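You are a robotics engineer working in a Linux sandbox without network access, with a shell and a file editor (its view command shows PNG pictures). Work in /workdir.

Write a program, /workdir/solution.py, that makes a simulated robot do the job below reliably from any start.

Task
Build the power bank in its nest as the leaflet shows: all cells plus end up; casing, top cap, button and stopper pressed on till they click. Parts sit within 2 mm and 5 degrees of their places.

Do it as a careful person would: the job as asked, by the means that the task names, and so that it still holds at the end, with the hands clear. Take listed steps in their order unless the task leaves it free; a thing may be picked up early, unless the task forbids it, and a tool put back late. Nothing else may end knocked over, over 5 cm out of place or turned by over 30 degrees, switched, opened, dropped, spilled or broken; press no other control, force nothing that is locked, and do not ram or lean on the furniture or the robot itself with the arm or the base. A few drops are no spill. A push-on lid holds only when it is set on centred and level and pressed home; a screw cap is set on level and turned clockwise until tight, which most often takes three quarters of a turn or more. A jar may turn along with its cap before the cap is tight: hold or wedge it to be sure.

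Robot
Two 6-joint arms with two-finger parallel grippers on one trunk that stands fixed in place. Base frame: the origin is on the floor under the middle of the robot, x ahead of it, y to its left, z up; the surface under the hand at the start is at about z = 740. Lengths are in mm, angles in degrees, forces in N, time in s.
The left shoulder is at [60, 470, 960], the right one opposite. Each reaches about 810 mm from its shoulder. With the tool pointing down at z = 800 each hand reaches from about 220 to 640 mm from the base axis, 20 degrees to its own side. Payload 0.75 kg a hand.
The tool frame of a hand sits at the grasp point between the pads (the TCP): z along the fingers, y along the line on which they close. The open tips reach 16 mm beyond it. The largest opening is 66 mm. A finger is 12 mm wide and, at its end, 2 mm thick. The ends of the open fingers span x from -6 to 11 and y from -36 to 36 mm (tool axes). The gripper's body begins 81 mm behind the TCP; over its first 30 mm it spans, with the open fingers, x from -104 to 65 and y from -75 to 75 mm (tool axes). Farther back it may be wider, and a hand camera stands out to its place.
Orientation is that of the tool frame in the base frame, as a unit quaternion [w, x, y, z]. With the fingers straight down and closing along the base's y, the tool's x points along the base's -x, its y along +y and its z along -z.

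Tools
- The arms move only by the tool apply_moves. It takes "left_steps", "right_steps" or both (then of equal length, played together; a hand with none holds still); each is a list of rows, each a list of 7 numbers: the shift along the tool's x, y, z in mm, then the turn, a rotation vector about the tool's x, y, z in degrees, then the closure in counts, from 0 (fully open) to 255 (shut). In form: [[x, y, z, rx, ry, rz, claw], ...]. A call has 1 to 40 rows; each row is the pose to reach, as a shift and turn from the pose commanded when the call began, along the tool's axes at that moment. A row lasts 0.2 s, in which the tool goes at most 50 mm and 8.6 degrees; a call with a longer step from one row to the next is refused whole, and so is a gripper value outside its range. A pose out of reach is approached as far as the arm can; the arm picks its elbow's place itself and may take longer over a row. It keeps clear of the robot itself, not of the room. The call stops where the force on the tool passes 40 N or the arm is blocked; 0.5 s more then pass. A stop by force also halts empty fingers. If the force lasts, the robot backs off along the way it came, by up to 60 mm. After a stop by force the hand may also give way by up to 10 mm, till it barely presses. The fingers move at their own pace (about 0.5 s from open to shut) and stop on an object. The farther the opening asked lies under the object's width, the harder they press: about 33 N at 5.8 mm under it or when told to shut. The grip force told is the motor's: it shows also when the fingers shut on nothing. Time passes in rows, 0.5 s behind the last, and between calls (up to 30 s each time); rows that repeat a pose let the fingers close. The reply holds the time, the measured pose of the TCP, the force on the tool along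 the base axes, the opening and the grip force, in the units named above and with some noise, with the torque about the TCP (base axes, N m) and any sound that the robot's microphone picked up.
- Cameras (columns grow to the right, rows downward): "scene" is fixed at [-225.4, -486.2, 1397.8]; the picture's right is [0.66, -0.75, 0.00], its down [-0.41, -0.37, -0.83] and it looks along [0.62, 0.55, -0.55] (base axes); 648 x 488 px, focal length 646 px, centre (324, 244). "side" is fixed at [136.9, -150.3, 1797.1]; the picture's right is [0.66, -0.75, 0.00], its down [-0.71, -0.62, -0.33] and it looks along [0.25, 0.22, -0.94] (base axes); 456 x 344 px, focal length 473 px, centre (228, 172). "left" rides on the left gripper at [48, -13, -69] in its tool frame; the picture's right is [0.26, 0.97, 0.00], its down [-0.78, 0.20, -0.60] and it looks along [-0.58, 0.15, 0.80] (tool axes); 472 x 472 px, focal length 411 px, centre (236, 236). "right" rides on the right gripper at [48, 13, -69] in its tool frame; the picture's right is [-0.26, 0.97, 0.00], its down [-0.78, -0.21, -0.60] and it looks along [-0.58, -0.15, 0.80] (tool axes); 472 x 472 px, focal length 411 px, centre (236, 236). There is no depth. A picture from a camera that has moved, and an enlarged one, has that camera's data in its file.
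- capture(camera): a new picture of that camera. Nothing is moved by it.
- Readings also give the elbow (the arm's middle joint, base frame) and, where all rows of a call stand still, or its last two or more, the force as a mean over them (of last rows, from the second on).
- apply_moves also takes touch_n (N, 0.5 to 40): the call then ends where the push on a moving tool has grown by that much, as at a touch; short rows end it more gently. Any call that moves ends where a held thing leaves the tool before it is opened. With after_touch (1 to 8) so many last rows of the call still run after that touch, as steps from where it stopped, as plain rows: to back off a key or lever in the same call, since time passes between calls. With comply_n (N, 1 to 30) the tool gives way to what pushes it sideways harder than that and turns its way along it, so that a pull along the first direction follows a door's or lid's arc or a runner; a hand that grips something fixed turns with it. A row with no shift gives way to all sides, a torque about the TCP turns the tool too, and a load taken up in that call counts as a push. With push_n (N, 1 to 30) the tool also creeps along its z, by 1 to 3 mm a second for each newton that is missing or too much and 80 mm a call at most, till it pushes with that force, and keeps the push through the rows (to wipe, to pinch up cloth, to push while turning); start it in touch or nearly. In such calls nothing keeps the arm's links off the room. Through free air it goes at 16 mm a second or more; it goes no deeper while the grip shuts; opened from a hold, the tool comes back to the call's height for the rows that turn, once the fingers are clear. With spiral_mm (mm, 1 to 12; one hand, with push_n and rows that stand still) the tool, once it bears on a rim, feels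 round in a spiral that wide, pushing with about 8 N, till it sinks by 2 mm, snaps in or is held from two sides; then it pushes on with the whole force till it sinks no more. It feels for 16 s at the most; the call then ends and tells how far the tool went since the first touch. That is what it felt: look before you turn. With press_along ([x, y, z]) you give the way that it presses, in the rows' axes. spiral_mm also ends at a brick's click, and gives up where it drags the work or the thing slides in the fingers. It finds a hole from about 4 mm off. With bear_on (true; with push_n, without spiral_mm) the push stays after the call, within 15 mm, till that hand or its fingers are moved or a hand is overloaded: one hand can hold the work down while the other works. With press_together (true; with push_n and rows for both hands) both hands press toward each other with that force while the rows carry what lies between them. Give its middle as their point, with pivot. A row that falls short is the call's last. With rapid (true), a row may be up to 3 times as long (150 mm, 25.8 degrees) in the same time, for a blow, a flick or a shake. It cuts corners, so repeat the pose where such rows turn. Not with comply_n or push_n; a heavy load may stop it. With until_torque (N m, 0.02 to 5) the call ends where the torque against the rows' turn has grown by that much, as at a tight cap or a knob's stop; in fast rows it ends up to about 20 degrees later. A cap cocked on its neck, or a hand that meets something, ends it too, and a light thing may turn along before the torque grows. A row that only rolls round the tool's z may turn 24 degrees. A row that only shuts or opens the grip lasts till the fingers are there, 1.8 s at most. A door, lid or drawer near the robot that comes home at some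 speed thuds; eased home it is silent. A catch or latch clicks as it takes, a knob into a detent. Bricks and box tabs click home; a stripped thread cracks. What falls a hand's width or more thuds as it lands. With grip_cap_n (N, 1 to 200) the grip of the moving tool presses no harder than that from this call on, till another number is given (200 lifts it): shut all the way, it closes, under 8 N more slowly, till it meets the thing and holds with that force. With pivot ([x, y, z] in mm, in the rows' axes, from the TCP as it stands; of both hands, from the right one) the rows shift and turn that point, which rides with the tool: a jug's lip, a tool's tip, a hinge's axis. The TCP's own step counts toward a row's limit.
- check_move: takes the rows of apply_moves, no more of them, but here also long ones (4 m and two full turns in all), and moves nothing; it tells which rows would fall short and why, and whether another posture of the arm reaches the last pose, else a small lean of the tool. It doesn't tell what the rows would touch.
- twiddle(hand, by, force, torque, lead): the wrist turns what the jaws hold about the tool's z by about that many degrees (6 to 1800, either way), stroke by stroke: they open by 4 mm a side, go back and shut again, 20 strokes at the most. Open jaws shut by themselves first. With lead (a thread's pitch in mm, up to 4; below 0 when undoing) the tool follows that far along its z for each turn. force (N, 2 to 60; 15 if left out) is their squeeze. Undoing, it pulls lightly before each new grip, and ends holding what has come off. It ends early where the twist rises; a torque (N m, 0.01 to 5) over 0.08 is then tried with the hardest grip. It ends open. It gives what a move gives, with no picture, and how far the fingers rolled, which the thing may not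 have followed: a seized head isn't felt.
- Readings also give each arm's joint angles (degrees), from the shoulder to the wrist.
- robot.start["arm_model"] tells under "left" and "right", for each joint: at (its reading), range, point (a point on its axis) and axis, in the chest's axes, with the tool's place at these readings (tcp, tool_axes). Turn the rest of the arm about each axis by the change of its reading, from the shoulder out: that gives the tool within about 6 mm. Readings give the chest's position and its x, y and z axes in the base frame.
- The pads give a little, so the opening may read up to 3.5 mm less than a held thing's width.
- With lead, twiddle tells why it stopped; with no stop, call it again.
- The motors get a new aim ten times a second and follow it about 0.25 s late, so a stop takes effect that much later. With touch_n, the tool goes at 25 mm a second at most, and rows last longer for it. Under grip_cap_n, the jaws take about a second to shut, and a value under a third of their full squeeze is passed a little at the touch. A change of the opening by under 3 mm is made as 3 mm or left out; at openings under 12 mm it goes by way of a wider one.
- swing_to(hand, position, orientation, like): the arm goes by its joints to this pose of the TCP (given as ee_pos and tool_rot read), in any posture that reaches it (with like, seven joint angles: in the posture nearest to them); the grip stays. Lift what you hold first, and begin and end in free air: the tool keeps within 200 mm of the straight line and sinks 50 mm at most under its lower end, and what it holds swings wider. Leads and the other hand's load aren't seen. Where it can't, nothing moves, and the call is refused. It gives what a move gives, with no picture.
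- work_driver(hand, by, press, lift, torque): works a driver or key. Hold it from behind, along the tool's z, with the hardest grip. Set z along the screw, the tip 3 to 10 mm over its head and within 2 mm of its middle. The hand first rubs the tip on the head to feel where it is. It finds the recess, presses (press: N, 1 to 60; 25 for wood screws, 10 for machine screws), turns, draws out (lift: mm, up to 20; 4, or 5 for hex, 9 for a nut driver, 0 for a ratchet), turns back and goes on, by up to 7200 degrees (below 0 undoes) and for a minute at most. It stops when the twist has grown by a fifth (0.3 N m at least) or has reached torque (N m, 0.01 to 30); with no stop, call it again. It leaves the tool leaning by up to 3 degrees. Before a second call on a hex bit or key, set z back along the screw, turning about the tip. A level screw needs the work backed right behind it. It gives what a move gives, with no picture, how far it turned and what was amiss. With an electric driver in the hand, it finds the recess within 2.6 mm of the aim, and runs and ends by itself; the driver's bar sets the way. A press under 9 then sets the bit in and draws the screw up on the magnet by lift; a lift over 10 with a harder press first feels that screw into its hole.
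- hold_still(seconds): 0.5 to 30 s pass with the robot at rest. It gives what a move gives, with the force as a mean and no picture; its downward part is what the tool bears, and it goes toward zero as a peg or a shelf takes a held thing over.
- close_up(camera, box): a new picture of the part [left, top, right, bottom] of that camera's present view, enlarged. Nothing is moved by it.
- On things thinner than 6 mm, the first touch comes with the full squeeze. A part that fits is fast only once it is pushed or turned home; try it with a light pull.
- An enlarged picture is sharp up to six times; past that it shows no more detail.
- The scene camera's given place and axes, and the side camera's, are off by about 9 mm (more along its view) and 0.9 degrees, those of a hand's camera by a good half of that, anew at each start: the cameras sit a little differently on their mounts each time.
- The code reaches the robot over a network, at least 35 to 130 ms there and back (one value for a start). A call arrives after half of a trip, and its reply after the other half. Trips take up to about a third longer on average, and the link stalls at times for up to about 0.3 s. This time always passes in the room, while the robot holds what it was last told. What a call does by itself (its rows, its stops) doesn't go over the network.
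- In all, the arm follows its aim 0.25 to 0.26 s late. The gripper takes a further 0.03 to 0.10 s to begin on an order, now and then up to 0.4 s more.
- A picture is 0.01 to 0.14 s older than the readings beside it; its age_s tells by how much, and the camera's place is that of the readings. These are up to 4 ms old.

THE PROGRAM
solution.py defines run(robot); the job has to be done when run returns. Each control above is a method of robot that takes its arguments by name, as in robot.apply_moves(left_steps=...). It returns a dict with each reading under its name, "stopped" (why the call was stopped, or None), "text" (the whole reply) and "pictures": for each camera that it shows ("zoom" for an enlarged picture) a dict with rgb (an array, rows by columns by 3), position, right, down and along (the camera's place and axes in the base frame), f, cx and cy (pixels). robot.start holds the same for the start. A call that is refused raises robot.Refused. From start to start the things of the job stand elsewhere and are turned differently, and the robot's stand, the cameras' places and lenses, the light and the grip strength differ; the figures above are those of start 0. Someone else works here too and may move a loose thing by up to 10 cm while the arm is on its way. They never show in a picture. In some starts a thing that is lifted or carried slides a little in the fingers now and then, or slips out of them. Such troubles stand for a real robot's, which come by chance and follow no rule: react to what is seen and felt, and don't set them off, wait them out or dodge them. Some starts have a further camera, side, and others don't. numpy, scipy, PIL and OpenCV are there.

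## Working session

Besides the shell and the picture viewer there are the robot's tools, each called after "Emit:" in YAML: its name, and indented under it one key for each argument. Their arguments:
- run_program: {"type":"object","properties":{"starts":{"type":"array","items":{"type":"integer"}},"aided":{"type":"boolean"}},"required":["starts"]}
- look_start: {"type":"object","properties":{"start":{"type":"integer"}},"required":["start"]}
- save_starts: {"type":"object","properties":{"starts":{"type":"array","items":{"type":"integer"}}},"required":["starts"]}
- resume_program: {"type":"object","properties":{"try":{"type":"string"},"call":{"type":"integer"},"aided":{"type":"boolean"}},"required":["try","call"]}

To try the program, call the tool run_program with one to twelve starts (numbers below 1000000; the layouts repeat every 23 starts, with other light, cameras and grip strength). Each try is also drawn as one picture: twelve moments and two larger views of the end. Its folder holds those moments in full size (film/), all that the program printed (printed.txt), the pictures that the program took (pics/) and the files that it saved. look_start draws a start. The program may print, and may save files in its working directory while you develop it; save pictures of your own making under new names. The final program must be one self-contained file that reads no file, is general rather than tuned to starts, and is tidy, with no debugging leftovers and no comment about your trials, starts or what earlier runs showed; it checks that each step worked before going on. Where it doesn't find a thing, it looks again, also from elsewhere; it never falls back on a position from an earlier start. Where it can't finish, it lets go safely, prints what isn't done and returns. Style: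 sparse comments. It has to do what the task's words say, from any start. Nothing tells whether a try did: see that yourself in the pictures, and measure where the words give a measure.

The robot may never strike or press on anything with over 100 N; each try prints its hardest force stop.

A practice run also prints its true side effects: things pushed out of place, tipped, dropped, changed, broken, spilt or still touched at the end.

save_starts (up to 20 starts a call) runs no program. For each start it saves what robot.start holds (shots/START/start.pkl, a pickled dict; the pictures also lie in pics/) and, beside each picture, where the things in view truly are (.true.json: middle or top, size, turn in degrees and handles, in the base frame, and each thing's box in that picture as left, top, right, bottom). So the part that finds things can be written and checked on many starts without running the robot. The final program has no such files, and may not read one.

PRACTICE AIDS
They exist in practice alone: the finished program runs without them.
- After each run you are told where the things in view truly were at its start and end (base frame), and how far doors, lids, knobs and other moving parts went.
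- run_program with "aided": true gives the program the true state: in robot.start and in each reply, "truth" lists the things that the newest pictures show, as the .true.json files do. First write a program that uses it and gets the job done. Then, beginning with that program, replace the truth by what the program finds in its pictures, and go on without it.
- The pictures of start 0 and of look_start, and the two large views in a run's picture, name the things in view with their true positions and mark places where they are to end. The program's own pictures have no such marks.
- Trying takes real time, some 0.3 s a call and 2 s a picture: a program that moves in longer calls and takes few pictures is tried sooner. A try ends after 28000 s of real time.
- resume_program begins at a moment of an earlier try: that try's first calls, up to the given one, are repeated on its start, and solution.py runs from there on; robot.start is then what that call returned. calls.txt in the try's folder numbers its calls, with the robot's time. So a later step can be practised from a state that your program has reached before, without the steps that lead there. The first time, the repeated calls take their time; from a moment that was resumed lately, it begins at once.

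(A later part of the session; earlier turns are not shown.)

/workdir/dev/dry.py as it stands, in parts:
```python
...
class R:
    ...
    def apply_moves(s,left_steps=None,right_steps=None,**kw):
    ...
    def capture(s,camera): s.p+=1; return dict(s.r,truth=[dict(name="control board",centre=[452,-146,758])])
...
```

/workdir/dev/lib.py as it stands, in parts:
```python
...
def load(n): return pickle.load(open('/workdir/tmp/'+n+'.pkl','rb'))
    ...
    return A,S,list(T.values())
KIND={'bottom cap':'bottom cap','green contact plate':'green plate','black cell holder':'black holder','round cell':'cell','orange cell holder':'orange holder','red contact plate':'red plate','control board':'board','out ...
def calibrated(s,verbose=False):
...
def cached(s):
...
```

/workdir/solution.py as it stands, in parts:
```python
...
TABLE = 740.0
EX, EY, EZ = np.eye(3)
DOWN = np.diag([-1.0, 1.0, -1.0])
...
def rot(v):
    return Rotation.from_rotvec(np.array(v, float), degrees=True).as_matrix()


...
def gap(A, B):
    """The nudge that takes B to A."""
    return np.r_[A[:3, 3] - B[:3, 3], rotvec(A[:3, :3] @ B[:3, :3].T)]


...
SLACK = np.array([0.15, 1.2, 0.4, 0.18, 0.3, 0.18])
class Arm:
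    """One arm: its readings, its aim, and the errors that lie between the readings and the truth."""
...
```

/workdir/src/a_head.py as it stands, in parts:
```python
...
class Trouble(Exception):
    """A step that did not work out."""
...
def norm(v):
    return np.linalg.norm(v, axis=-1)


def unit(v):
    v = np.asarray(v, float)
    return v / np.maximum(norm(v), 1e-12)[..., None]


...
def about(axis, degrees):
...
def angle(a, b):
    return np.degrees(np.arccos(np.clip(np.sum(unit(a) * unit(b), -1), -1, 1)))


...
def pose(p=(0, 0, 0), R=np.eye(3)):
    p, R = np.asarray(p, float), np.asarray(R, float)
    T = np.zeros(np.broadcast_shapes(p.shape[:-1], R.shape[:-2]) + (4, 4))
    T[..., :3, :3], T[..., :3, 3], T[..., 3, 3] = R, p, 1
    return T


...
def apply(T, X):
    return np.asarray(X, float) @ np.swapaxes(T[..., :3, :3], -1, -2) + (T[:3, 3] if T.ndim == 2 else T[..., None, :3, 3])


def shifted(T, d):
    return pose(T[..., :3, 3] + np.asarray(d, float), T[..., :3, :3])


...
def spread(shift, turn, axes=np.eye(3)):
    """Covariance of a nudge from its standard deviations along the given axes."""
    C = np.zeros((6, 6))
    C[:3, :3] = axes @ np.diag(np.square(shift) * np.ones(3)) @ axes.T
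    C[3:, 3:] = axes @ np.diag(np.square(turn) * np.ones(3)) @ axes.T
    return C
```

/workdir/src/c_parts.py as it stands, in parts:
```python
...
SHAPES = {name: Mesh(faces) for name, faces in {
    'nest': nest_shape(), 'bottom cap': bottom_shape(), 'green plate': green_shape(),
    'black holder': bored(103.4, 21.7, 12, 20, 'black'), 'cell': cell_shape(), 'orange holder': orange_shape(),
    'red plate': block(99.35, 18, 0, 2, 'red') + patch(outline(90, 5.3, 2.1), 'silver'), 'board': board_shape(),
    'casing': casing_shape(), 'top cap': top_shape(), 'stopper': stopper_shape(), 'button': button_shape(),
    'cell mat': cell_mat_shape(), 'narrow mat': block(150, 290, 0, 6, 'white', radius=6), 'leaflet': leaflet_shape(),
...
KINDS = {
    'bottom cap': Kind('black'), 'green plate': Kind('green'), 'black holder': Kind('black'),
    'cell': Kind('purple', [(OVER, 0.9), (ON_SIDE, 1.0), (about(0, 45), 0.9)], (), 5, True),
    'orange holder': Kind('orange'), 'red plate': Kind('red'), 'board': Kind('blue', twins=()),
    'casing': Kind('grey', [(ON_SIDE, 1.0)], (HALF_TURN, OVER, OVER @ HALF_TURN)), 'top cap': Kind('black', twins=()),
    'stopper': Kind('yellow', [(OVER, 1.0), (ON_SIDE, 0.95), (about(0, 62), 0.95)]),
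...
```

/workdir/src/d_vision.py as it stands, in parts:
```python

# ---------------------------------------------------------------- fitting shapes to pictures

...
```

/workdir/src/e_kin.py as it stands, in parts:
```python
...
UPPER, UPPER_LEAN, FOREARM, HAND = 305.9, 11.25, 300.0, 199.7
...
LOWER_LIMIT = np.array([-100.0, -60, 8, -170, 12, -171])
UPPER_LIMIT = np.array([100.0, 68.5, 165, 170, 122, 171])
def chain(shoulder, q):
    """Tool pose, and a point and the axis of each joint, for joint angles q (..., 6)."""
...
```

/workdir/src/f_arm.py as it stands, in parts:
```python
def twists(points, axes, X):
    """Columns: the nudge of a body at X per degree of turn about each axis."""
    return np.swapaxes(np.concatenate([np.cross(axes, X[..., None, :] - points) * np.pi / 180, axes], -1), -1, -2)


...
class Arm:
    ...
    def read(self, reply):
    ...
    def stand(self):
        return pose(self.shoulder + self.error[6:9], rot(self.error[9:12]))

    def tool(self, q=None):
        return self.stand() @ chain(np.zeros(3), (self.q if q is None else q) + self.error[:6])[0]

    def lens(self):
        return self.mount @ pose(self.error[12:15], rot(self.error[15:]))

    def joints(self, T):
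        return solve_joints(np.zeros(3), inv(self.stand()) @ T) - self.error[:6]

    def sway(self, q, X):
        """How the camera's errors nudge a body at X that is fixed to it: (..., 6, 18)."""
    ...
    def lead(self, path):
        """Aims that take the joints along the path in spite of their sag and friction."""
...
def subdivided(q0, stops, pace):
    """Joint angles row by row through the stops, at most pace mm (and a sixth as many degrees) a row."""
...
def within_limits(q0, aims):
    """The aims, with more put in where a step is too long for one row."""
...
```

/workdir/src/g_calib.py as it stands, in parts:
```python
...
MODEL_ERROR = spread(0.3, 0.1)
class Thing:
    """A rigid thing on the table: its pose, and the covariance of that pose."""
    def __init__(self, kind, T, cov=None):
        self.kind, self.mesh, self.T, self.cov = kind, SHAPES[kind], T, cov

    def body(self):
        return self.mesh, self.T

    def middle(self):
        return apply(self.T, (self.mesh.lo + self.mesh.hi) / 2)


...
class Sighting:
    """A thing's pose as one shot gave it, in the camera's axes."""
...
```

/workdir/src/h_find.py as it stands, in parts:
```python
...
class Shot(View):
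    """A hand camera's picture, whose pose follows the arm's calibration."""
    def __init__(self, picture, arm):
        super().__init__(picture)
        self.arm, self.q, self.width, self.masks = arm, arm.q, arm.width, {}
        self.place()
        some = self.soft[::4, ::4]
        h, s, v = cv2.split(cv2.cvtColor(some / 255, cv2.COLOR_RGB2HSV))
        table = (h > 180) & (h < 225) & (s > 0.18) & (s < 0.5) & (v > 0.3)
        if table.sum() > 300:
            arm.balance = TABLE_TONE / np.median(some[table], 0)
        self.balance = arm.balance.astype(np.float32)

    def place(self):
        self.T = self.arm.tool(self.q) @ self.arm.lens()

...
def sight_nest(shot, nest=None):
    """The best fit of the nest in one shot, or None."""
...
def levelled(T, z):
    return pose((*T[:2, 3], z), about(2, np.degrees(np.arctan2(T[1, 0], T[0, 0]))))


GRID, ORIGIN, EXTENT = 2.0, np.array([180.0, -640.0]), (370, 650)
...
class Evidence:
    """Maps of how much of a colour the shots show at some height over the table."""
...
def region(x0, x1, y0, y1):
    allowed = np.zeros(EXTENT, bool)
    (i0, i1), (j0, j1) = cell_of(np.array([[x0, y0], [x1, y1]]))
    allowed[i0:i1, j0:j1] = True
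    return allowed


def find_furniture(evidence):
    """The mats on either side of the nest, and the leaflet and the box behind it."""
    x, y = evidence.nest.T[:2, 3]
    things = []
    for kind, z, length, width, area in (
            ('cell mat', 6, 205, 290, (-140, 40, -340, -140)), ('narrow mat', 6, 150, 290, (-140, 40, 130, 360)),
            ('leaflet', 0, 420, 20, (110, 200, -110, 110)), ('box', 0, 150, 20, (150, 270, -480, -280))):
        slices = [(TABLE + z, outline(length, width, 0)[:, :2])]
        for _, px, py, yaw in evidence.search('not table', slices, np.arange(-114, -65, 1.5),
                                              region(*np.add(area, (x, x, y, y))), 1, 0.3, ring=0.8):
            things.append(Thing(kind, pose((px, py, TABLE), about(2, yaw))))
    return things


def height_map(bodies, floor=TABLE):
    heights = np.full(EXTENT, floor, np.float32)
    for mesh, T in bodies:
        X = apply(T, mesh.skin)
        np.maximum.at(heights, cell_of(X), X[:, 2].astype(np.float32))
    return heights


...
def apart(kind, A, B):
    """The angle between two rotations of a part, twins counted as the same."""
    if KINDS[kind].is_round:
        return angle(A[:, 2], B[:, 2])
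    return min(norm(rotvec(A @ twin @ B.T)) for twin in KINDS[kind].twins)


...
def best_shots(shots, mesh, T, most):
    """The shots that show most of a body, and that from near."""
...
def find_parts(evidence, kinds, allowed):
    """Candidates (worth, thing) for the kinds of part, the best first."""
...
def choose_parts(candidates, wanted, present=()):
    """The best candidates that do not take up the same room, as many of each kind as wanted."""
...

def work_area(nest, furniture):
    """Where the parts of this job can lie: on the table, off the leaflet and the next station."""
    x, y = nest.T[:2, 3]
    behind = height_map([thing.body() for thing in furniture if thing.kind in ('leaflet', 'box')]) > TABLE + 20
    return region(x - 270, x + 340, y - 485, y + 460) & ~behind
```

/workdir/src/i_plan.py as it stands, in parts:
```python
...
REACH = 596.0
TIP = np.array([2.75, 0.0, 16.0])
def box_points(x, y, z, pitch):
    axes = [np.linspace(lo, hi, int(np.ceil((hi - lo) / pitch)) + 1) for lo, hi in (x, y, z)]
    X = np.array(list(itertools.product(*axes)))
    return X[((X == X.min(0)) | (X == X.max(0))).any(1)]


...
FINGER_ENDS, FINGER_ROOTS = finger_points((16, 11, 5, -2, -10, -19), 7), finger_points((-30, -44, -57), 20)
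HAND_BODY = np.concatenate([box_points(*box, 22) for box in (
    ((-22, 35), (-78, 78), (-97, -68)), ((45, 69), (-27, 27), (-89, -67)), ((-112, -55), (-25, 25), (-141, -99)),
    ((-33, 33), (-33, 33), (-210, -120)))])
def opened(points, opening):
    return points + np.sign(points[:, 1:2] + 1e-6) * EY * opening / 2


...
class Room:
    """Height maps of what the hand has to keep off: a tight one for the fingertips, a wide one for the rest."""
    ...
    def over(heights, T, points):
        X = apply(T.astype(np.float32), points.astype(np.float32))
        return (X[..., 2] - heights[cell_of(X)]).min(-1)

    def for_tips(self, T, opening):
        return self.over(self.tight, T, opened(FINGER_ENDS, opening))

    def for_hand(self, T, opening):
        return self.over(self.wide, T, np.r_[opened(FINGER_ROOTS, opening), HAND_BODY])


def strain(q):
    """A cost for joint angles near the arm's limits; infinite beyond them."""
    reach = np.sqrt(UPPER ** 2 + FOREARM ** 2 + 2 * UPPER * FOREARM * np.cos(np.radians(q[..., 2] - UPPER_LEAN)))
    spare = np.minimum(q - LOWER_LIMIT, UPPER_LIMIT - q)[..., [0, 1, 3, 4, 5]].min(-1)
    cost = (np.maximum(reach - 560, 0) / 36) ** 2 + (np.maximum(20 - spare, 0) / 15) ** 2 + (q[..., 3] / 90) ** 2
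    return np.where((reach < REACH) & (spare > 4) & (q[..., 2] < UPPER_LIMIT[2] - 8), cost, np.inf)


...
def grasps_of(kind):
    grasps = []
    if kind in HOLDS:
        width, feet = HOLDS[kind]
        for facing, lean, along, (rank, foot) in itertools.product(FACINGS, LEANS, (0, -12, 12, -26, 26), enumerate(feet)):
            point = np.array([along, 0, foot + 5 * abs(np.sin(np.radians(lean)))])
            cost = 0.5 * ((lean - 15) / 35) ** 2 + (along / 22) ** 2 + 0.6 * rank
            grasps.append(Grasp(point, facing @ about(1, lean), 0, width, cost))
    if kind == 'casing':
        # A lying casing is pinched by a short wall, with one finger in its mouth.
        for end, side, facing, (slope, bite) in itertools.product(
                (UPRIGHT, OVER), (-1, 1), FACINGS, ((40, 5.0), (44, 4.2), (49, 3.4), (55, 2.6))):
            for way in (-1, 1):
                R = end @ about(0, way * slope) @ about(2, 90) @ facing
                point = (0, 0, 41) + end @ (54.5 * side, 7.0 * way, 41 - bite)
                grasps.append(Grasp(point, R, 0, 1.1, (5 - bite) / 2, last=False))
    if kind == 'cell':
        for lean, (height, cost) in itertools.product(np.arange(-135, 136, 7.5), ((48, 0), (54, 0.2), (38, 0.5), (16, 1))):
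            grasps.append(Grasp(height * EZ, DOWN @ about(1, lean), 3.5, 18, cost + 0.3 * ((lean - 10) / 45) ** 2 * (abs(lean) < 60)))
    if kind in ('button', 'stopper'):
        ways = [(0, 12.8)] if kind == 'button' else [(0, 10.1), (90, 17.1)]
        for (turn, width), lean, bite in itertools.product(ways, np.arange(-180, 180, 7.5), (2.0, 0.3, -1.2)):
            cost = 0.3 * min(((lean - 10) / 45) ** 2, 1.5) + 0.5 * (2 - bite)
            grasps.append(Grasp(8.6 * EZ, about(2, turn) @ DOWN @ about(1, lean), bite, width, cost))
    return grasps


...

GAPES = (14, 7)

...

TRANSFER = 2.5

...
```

View /workdir/tmp/m1.png

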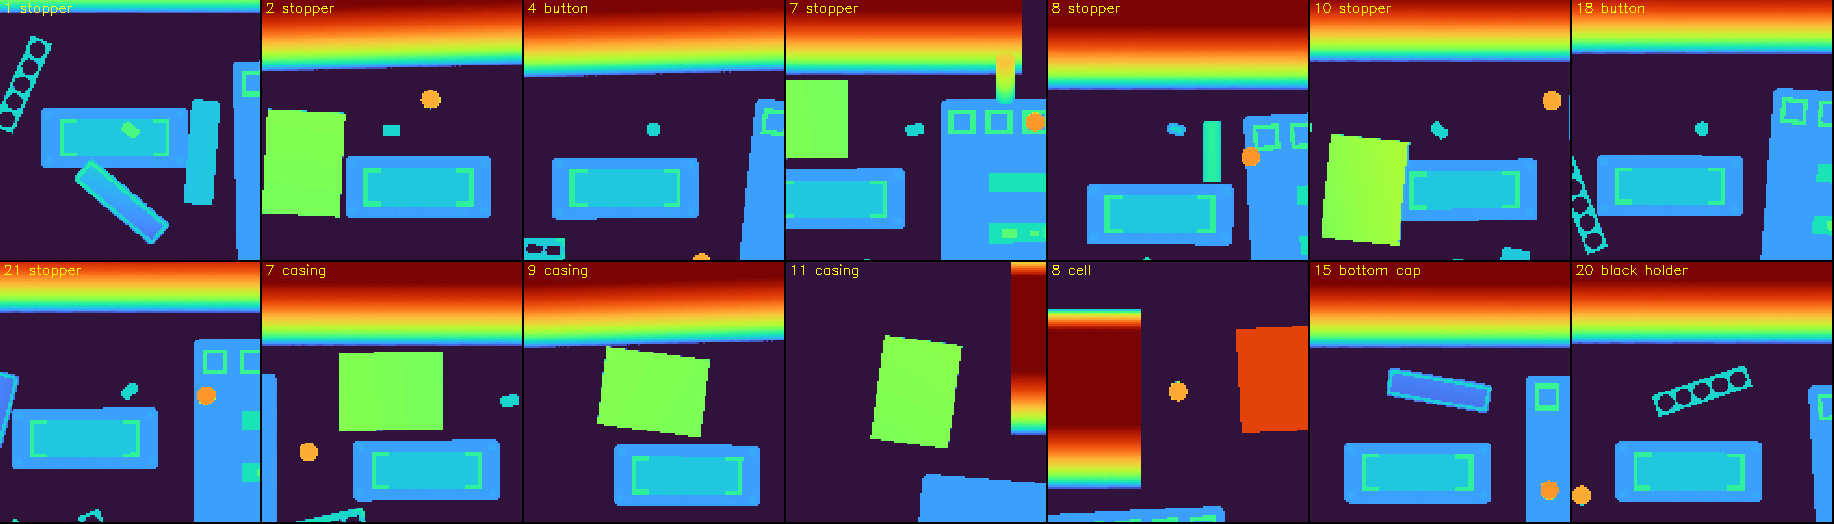

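```bash
cd /workdir; python3 - <<'E'
s=open('/workdir/src/i_plan.py').read()
a=s.index("GAPES = (14, 7)"); b=s.index("TRANSFER = 2.5")
s=s[:a]+'''# A part that no square grasp reaches is taken askew (roll, yaw); it lines up with the fingers as they close.
SQUARE = [(0, 0)]
ASKEW = list(itertools.product((0, -7, 7, -14, 14), (0, -15, 15, -28, 28)))
GAPES = (14, 7)


def skewed(T, roll, yaw):
    pinch = apply(T, TIP[None])[..., 0, :]
    turn = rot(yaw * EZ) @ rot((roll * unit(np.cross(T[..., :3, 1], EZ))).reshape(-1, 3)).reshape(T[..., :3, :3].shape)
    R = turn @ T[..., :3, :3]
    return pose(pinch - R @ TIP + abs(roll) / 7 * EZ, R)


def rate_tool(arm, T, widths, room):
    """The cost of gripping that width at each tool pose, and how far the fingers may open there."""
    cost = np.where((T[..., 2, 2] < -0.45) & (np.abs(T[..., 2, 1]) < 0.45), 8 * T[..., 2, 1] ** 2, np.inf)
    opening, live = np.zeros(cost.shape), np.isfinite(cost)
    if live.any():
        cost[live] += strain(arm.joints(T[live]))
    for width in np.unique(widths):
        live = np.isfinite(cost) & (widths == width)
        if not live.any():
            continue
        at = T[live]
        back = shifted(at, -22 * at[:, :3, 2])
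        hand = np.minimum(room.for_hand(at, width + GAPES[0]), room.for_hand(back, width + GAPES[0]))
        extra = np.where((hand > 3) & np.isfinite(strain(arm.joints(back))), np.maximum(14 - hand, 0) / 10, np.inf)
        gape, free = np.zeros(len(at)), np.isfinite(extra)
        free[free] = room.for_tips(at[free], width + 2) > 0.3
        for wide in GAPES[::-1]:
            free[free] = np.minimum(room.for_tips(at[free], width + wide), room.for_tips(back[free], width + wide)) > 0.3
            gape[free] = wide
        cost[live] += extra + np.select([gape == GAPES[0], gape > 0], [0, 0.8], np.inf)
        opening[live] = width + gape
    return cost, opening


class Station:
    """A place where a part is or could be put, given by its equivalent poses."""

    def __init__(self, poses, toll=0.0, skews=SQUARE):
        self.ways, self.toll = list(itertools.product(poses, skews)), toll


def rate_stations(arms, grasps, stations, room):
    """Notes in each station the best of its ways for each choice of arm and grasp, with cost and opening."""
    ways = [way for station in stations for way in station.ways]
    T = np.array([P for P, _ in ways])[:, None] @ np.array([grasp.T for grasp in grasps])
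    widths = np.tile([grasp.width for grasp in grasps], (len(ways), 1)).astype(float)
    toll = np.tile([grasp.cost / 2 for grasp in grasps], (len(ways), 1))
    for k, (_, (roll, yaw)) in enumerate(ways):
        if roll or yaw:
            T[k], widths[k] = skewed(T[k], roll, yaw), widths[k] + abs(yaw) / 2 * (widths[k] > 5)
            toll[k] += 0.5 + (roll / 9) ** 2 + (yaw / 18) ** 2
    cost, opening = (np.concatenate(x, 1) for x in zip(*(rate_tool(arm, T, widths, room) for arm in arms)))
    cost += np.tile(toll, len(arms))
    first = 0
    for station in stations:
        own = cost[first:first + len(station.ways)]
        station.cost, station.way = own.min(0) + station.toll, own.argmin(0)
        station.opening = opening[first + station.way, np.arange(cost.shape[1])]
        first += len(station.ways)


'''+s[b:]
s=s.replace("(0, -12, 12, -26, 26)","(0, -12, 12, -26, 26, -38, 38)")
s=s.replace("((48, 0), (54, 0.2), (38, 0.5), (16, 1))","((48, 0), (56, 0.3), (38, 0.5), (16, 1))")
open('/workdir/src/i_plan.py','w').write(s)
E
cat > src/j_rig.py <<'E'


# ---------------------------------------------------------------- moving the arms

def between(A, B, pace):
    """Poses along the straight line from A to B, at most pace mm apart."""
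    d = gap(B, A)
    share = np.linspace(0, 1, int(max(norm(d[:3]), 6 * norm(d[3:])) / pace) + 2)[1:, None]
    return pose(A[:3, 3] + share * d[:3], rot(share * d[3:]) @ A[:3, :3])


def reachable(arm, T):
    """T, drawn toward the shoulder as far as the arm needs."""
    wrist = T[..., :3, 3] - HAND * T[..., :3, 2] - arm.stand()[:3, 3]
    level = wrist * (1, 1, 0)
    most = np.sqrt((REACH + 4) ** 2 - wrist[..., 2] ** 2)
    return shifted(T, -unit(level) * np.maximum(norm(level) - most, 0)[..., None])


# How far a joint typically ends from where it is sent in a small step.
JITTER = np.array([0.08, 0.2, 0.2, 0.12, 0.14, 0.12])
JOINT_SETS = np.array(list(itertools.product((0, 1), repeat=6))[1:])


class Rig:
    def __init__(self, robot):
        self.robot = robot
        self.arms = [Arm(name, robot.start) for name in ('left', 'right')]

    def take(self, reply):
        for arm in self.arms:
            arm.read(reply)
        return reply

    def send(self, aims, **options):
        """Plays joint aims, given row by row for one or both arms. False if the robot stopped them."""
        aims = {arm: within_limits(arm.aim, rows) for arm, rows in aims.items()}
        count = max(map(len, aims.values()))
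        for first in range(0, count, 40):
            part = {arm: rows[np.minimum(np.arange(first, min(first + 40, count)), len(rows) - 1)] for arm, rows in aims.items()}
            steps = {arm.name + '_steps': arm.rows(rows).tolist() for arm, rows in part.items()}
            self.reply = self.take(self.robot.apply_moves(**steps, **options))
            for arm, rows in part.items():
                arm.aim = arm.q + arm.sag if self.reply['stopped'] else rows[-1]
            if self.reply['stopped']:
                return False
        return True

    def follow(self, paths, wait=0, free=True):
        """Takes the arms along joint paths; in free air this also teaches how much each joint sags."""
        if not all(np.isfinite(path).all() for path in paths.values()):
            raise Trouble('out of reach')
        before = {arm: arm.q for arm in paths}
        aims = {arm: arm.lead(np.r_[path, np.repeat(path[-1:], wait, 0)]) for arm, path in paths.items()}
        if not self.send(aims):
            raise Trouble('the arm was stopped: %s' % self.reply['stopped'])
        for arm, path in paths.items():
            last = path[-1] - np.r_[[before[arm]], path][max(len(path) - 2, 0)]
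            sure = free & (np.abs(last) > 0.4) & ((arm.q - before[arm]) * last != 0)
            arm.sag += 0.5 * np.clip(arm.aim - arm.q - SLACK * np.sign(last) - arm.sag, -1.5, 1.5) * sure

    def line(self, arm, T, pace=12, wait=0, free=True):
        self.follow({arm: arm.joints(reachable(arm, between(arm.tool(), T, pace)))}, wait, free)

    def grip(self, arm, opening):
        arm.opening = np.clip(opening, 0, 66)
        self.send({arm: arm.aim[None]})

    def shot(self, arm):
        return Shot(self.take(self.robot.capture(camera=arm.name))['pictures'][arm.name], arm)

    def steer(self, arm, goal, points, across, below, above, tries):
        """Corrects the tool till the points it carries are that near to where they would be at the goal."""
        for attempt in range(tries):
            X = apply(arm.tool(), points)
            off = apply(goal, points) - X
            ease = 1 + attempt / tries
            if np.abs(off[:, :2]).max() < across * ease and -above * ease < off[:, 2].max() < below * ease:
                return True
            _, pivots, axes = chain(np.zeros(3), arm.q + arm.error[:6])
            weight = 1 / np.array([across, across, (above + below) / 2])
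            J = (twists(apply(arm.stand(), pivots), np.broadcast_to(axes, (len(X), 6, 3)), X)[:, :3] * weight[:, None]).reshape(-1, 6)
            off = ((off + (above - below) / 2 * EZ) * weight).ravel()
            # Every joint that moves adds its own error, so as few as will do are used.
            some = J * JOINT_SETS[:, None]
            steps = np.linalg.solve(np.swapaxes(some, 1, 2) @ some + 0.3 * np.eye(6), (off @ some)[..., None])[..., 0]
            left = np.sum((off - steps @ J.T) ** 2, 1) + JOINT_SETS @ (JITTER * norm(J.T)) ** 2
            step = steps[np.argmin(left)]
            ahead = arm.aim - arm.q - arm.sag
            pulling = (ahead * step > 0) & (np.abs(ahead) > 0.5 * SLACK)
            self.send({arm: (arm.q + arm.sag + step + np.where(pulling, ahead, SLACK * np.sign(step)))[None]})
        return False

    def course(self, arm, goal, room):
        """Joint angles row by row to the goal: up, across and down, as low as the room allows."""
        ends = [arm.tool(), arm.tool(goal)]
        points = [opened(FINGER_ENDS[::3], max(arm.width, arm.opening)), opened(FINGER_ROOTS, arm.width), HAND_BODY]
        if arm.load:
            points.append(apply(arm.grasp, box_points(*zip(arm.load.mesh.lo, arm.load.mesh.hi), 15)))
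        points = np.concatenate(points)
        ways = []
        for T, q in zip(ends, (arm.q, goal)):
            inward = unit((arm.shoulder - T[:3, 3]) * (1, 1, 0))
            ways.append([(0, q[None])])
            for rise, back in itertools.product((25, 60, 110, 170), (0, 50, 130)):
                up = shifted(T, min(rise, 40) * EZ)
                steps = np.r_[between(T, up, 20), between(up, shifted(T, rise * EZ + back * inward), 35)[int(rise <= 40 and not back):]]
                steps = arm.joints(reachable(arm, steps))
                if np.all((steps > LOWER_LIMIT) & (steps < UPPER_LIMIT)):
                    ways[-1].append((rise + back, np.r_[[q], steps]))
        best = -np.inf, None
        for (_, out), (_, home) in sorted(itertools.product(*ways), key=lambda pair: pair[0][0] + pair[1][0]):
            path = np.r_[out, subdivided(out[-1], [home[-1]], 42), home[::-1][1:]]
            T = arm.tool(np.linspace(path[:-1], path[1:], 4, axis=1)[:, :3].reshape(-1, 6))
            T = np.r_[T, ends[1:]]
            gone = np.r_[0, np.cumsum(norm(np.diff(T[:, :3, 3], axis=0)))]
            clear = room.over(room.wide, T, points)
            spare = (clear - np.minimum(22, np.minimum(clear[0] + 0.3 * gone, clear[-1] + 0.3 * (gone[-1] - gone)))).min()
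            if spare > best[0]:
                best = spare, path[1:]
            if spare > -2:
                break
        if best[0] < -14:
            raise Trouble('no way for the arm')
        return best[1]
E
cat > src/k_job.py <<'E'


# ---------------------------------------------------------------- the job

SURVEY = [(250, 430, 0), (430, 430, 0), (440, 270, 0), (420, 100, -15), (250, 50, 0), (250, 240, 0)]
SIGHT = unit((0, -0.27, 1))


def corners(mesh):
    return np.array([(x, y, mesh.lo[2]) for x in (mesh.lo[0], mesh.hi[0]) for y in (mesh.lo[1], mesh.hi[1])])


class Table:
    """What is known of the things on the table, and the looking that keeps it so."""

    def __init__(self, robot):
        self.rig = Rig(robot)
        self.arms = self.rig.arms
        self.furniture, self.loose, self.built = [], [], []
        self.fixed = np.full(EXTENT, TABLE, np.float32)

    def heights(self, without=(), built=True):
        things = [thing for thing in self.loose + self.built * built if thing not in without]
        return np.maximum(self.fixed, height_map([thing.body() for thing in things]))

    def room(self, without=()):
        return Room(self.heights(without))

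    def high(self, arm, x, y, yaw, z=990):
        return arm.joints(pose((x, y * arm.side, z), about(2, yaw * arm.side) @ DOWN))

    def travel(self, arm, q, room=None):
        """Parks the other arm, then takes this one to the joint angles q."""
        room = room or self.room()
        other = self.arms[arm is self.arms[0]]
        home = self.high(other, *SURVEY[0])
        if np.abs(other.q - home).max() > 6:
            self.rig.follow({other: self.rig.course(other, home, room)})
        self.rig.follow({arm: self.rig.course(arm, q, room)}, wait=1)

    def sweep(self, stops=SURVEY):
        """Pictures of the whole table from above; the arms take turns over its middle."""
        shots = []
        for k in range(len(stops)):
            goals = {arm: self.high(arm, *stops[(k + lag) % len(stops)]) for arm, lag in zip(self.arms, (0, len(stops) // 2))}
            if k == 0:
                self.rig.follow({self.arms[0]: subdivided(self.arms[0].q, [goals[self.arms[0]]], 42)})
            self.rig.follow({arm: subdivided(arm.q, [q], 42) for arm, q in goals.items()}, wait=1)
            shots += [self.rig.shot(arm) for arm in self.arms]
        return shots

    def viewpoints(self, arm, target, near, far, room, count=1500, slant=50):
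        """Random joint angles from which the arm's camera looks at the target with room to spare."""
        rng = np.random.default_rng(count)
        R = rot(np.c_[rng.uniform(-40, 40, (count, 2)), np.zeros(count)]) @ about(2, rng.uniform(-180, 180, count)) @ DOWN
        spot = apply(arm.lens(), np.outer(rng.uniform(near, far, count), SIGHT))
        T = pose(target - (R @ spot[..., None])[..., 0], R)
        q = arm.joints(T)
        good = (strain(q) < 1.5) & (angle(target - (T @ arm.lens())[:, :3, 3], -EZ) < slant) & (T[:, 0, 3] > 220)
        good[good] = room.over(room.wide, T[good], np.r_[opened(FINGER_ENDS, 66), HAND_BODY]) > 25
        return q[good]

    def calibrate(self, shots):
        """Finds the nest and learns each arm's errors from looking at it from several sides."""
        fits = [(shot, fit) for shot in shots if (fit := sight_nest(shot))]
        if not fits:
            raise Trouble('the nest is not in sight')
        self.nest = nest = Thing('nest', levelled(max(fits, key=lambda f: f[1].score)[1].T, TABLE + 10))
        sightings = [Sighting(shot, nest, fit) for shot, fit in fits if norm(gap(fit.T, nest.T)[:2]) < 70]
        anchor = {nest: (nest.T, spread((100, 100, 0.2), (0.05, 0.05, 20)))}
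        calibrate(self.arms, sightings, anchor)
        for shot in shots:
            shot.place()
        backdrop = [(thing.mesh, shifted(thing.T, -20 * EX)) for thing in find_furniture(Evidence(shots, nest))]
        room = Room(height_map(backdrop, TABLE + 95))
        for arm in self.arms:
            q = self.viewpoints(arm, nest.T[:3, 3], 200, 330, room, 3000)
            seen = 0
            for _ in range(9):
                J = arm.sway(q, np.tile(nest.T[:3, 3], (len(q), 1))) / np.sqrt(np.diag(MODEL_ERROR))[:, None]
                gain = np.linalg.slogdet(J @ arm.doubt @ np.swapaxes(J, 1, 2) + np.eye(6))[1]
                best = q[np.argmax(gain - np.abs(q - arm.q).max(1) / 150)]
                q = q[np.abs(q - best).max(1) > 20]
                self.travel(arm, best, room)
                shots.append(self.rig.shot(arm))
                fit = sight_nest(shots[-1], nest)
                if fit:
                    sightings.append(Sighting(shots[-1], nest, fit))
                    calibrate(self.arms, sightings, anchor)
                    seen += sightings[-1].misfit < 40
                if seen == 5:
                    break
            if seen < 3:
                raise Trouble('the nest could not be seen well enough')
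        for shot in shots:
            shot.place()

    def survey(self):
        shots = self.sweep()
        self.calibrate(shots)
        evidence = Evidence(shots, self.nest)
        evidence.furniture = self.furniture = [self.nest] + find_furniture(evidence)
        self.area = work_area(evidence)
        self.loose = choose_parts(find_parts(evidence, KINDS, self.area), {name: kind.count for name, kind in KINDS.items()})
        for thing in self.loose:
            thing.shots = best_shots(shots, thing.mesh, thing.T, 4)
            if thing.kind in ('green plate', 'red plate', 'board') and abs(thing.T[2, 3] - TABLE - 13) < 3:
                thing.T = levelled(thing.T, TABLE + 13)
                self.furniture.append(Thing('riser', thing.T))
        self.fixed = height_map([thing.body() for thing in self.furniture])

    def around(self, X, without=()):
        """Bodies near the point X that may hide others."""
        things = [thing for thing in self.loose + self.built + self.furniture if thing.kind in (*KINDS, 'nest', 'cell mat')]
        bodies = [thing.body() for thing in things if thing not in without and norm(thing.middle() - X) < 60 + max(thing.mesh.hi)]
        return bodies + [(arm.load.mesh, arm.tool() @ arm.grasp) for arm in self.arms if arm.load and arm.load not in without]
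E
python3 - <<'E'
s=open('/workdir/src/h_find.py').read()
a=s.index("def work_area")
s=s[:a]+'''def work_area(evidence):
    """Where the parts of this job can lie: on the table, off the leaflet and the next station."""
    x, y = evidence.nest.T[:2, 3]
    other, seen = evidence.at('not table', TABLE)
    table = cv2.morphologyEx(((other < 0.2) & (seen > 0.5)).astype(np.uint8), cv2.MORPH_OPEN, np.ones((5, 5)))
    table *= region(x - 300, x + 400, y - 485, y + 520)
    rows, columns = (np.flatnonzero(table.sum(axis) > 40) for axis in (1, 0))
    (x0, y0), (x1, y1) = ORIGIN + GRID * np.array([[rows[0], columns[0]], [rows[-1], columns[-1]]])
    behind = height_map([thing.body() for thing in evidence.furniture if thing.kind in ('leaflet', 'box')]) > TABLE + 20
    return region(x0 + 8, x1, y0, y1 - 8) & ~behind
'''
s=s.replace("""        self.arm, self.q, self.width, self.masks""","""        self.arm, self.q, self.width, self.masks""")
open('/workdir/src/h_find.py','w').write(s)
s=open('/workdir/src/g_calib.py').read()
s=s.replace("self.kind, self.mesh, self.T, self.cov = kind, SHAPES[kind], T, cov","self.kind, self.mesh, self.T, self.cov, self.shots = kind, SHAPES[kind], T, cov, []")
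open('/workdir/src/g_calib.py','w').write(s)
E
cat > dev/t29.py <<'E'
exec(open('/workdir/dev/lib.py').read())
for s in range(23):
    A,S,T,nest=cached(s); E=Evidence(S,nest); E.furniture=find_furniture(E)+[nest]; a=np.argwhere(work_area(E))
    print(s,(ORIGIN+GRID*a.min(0)-nest.T[:2,3]).round(),(ORIGIN+GRID*a.max(0)-nest.T[:2,3]).round(),end='; ')
E
export OMP_NUM_THREADS=1 OPENBLAS_NUM_THREADS=1; timeout 500 python3 dev/t29.py
```

```text
0 [-230. -486.] [332. 430.]; 1 [-229. -484.] [327. 428.]; 2 [-228. -485.] [326. 427.]; 3 [-233. -484.] [333. 430.]; 4 [-229. -484.] [325. 426.]; 5 [-232. -485.] [332. 429.]; 6 [-233. -485.] [329. 427.]; 7 [-223. -484.] [325. 428.]; 8 [-229. -485.] [327. 427.]; 9 [-232. -486.] [328. 428.]; 10 [-233. -485.] [333. 429.]; 11 [-232. -486.] [326. 428.]; 12 [-232. -485.] [326. 427.]; 13 [-231. -484.] [329. 428.]; 14 [-234. -484.] [334. 430.]; 15 [-229. -486.] [327. 426.]; 16 [-229. -484.] [329. 428.]; 17 [-229. -485.] [329. 427.]; 18 [-229. -484.] [331. 428.]; 19 [-228. -486.] [328. 428.]; 20 [-234. -485.] [326. 427.]; 21 [-227. -486.] [325. 426.]; 22 [-230. -484.] [324. 426.]; 
```

```bash
cd /workdir; ls; wc -l src/*.py dev/*.py | tail -60
```

```text
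__pycache__
dev
pics
runs
shots
solution.py
src
start0
tmp
   101 src/a_head.py
    94 src/b_mesh.py
   141 src/c_parts.py
   210 src/d_vision.py
    38 src/e_kin.py
   100 src/f_arm.py
    69 src/g_calib.py
   291 src/h_find.py
   223 src/i_plan.py
   125 src/j_rig.py
   116 src/k_job.py
    67 dev/base0.py
    80 dev/bundle.py
    25 dev/dry.py
     6 dev/guard.py
    13 dev/lay.py
     8 dev/lay2.py
    82 dev/lib.py
    80 dev/models.py
    13 dev/mont.py
    21 dev/rect.py
    13 dev/show.py
    13 dev/t1.py
     7 dev/t10.py
     9 dev/t11.py
     4 dev/t12.py
    13 dev/t13.py
    28 dev/t14.py
     8 dev/t15.py
    12 dev/t16.py
     4 dev/t17.py
     8 dev/t18.py
    13 dev/t19.py
    18 dev/t2.py
    26 dev/t20.py
    23 dev/t21.py
    12 dev/t22.py
    12 dev/t23.py
    19 dev/t24.py
    12 dev/t25.py
    11 dev/t26.py
    29 dev/t27.py
    11 dev/t28.py
     4 dev/t29.py
     6 dev/t3.py
     9 dev/t4.py
     8 dev/t5.py
    18 dev/t6.py
    34 dev/t7.py
     8 dev/t8.py
    16 dev/t8b.py
    11 dev/t8c.py
     7 dev/t9.py
    68 dev/x10.py
    44 dev/x5.py
    31 dev/x6.py
    35 dev/x7.py
    31 dev/x8.py
    30 dev/x9.py
  2568 total
```

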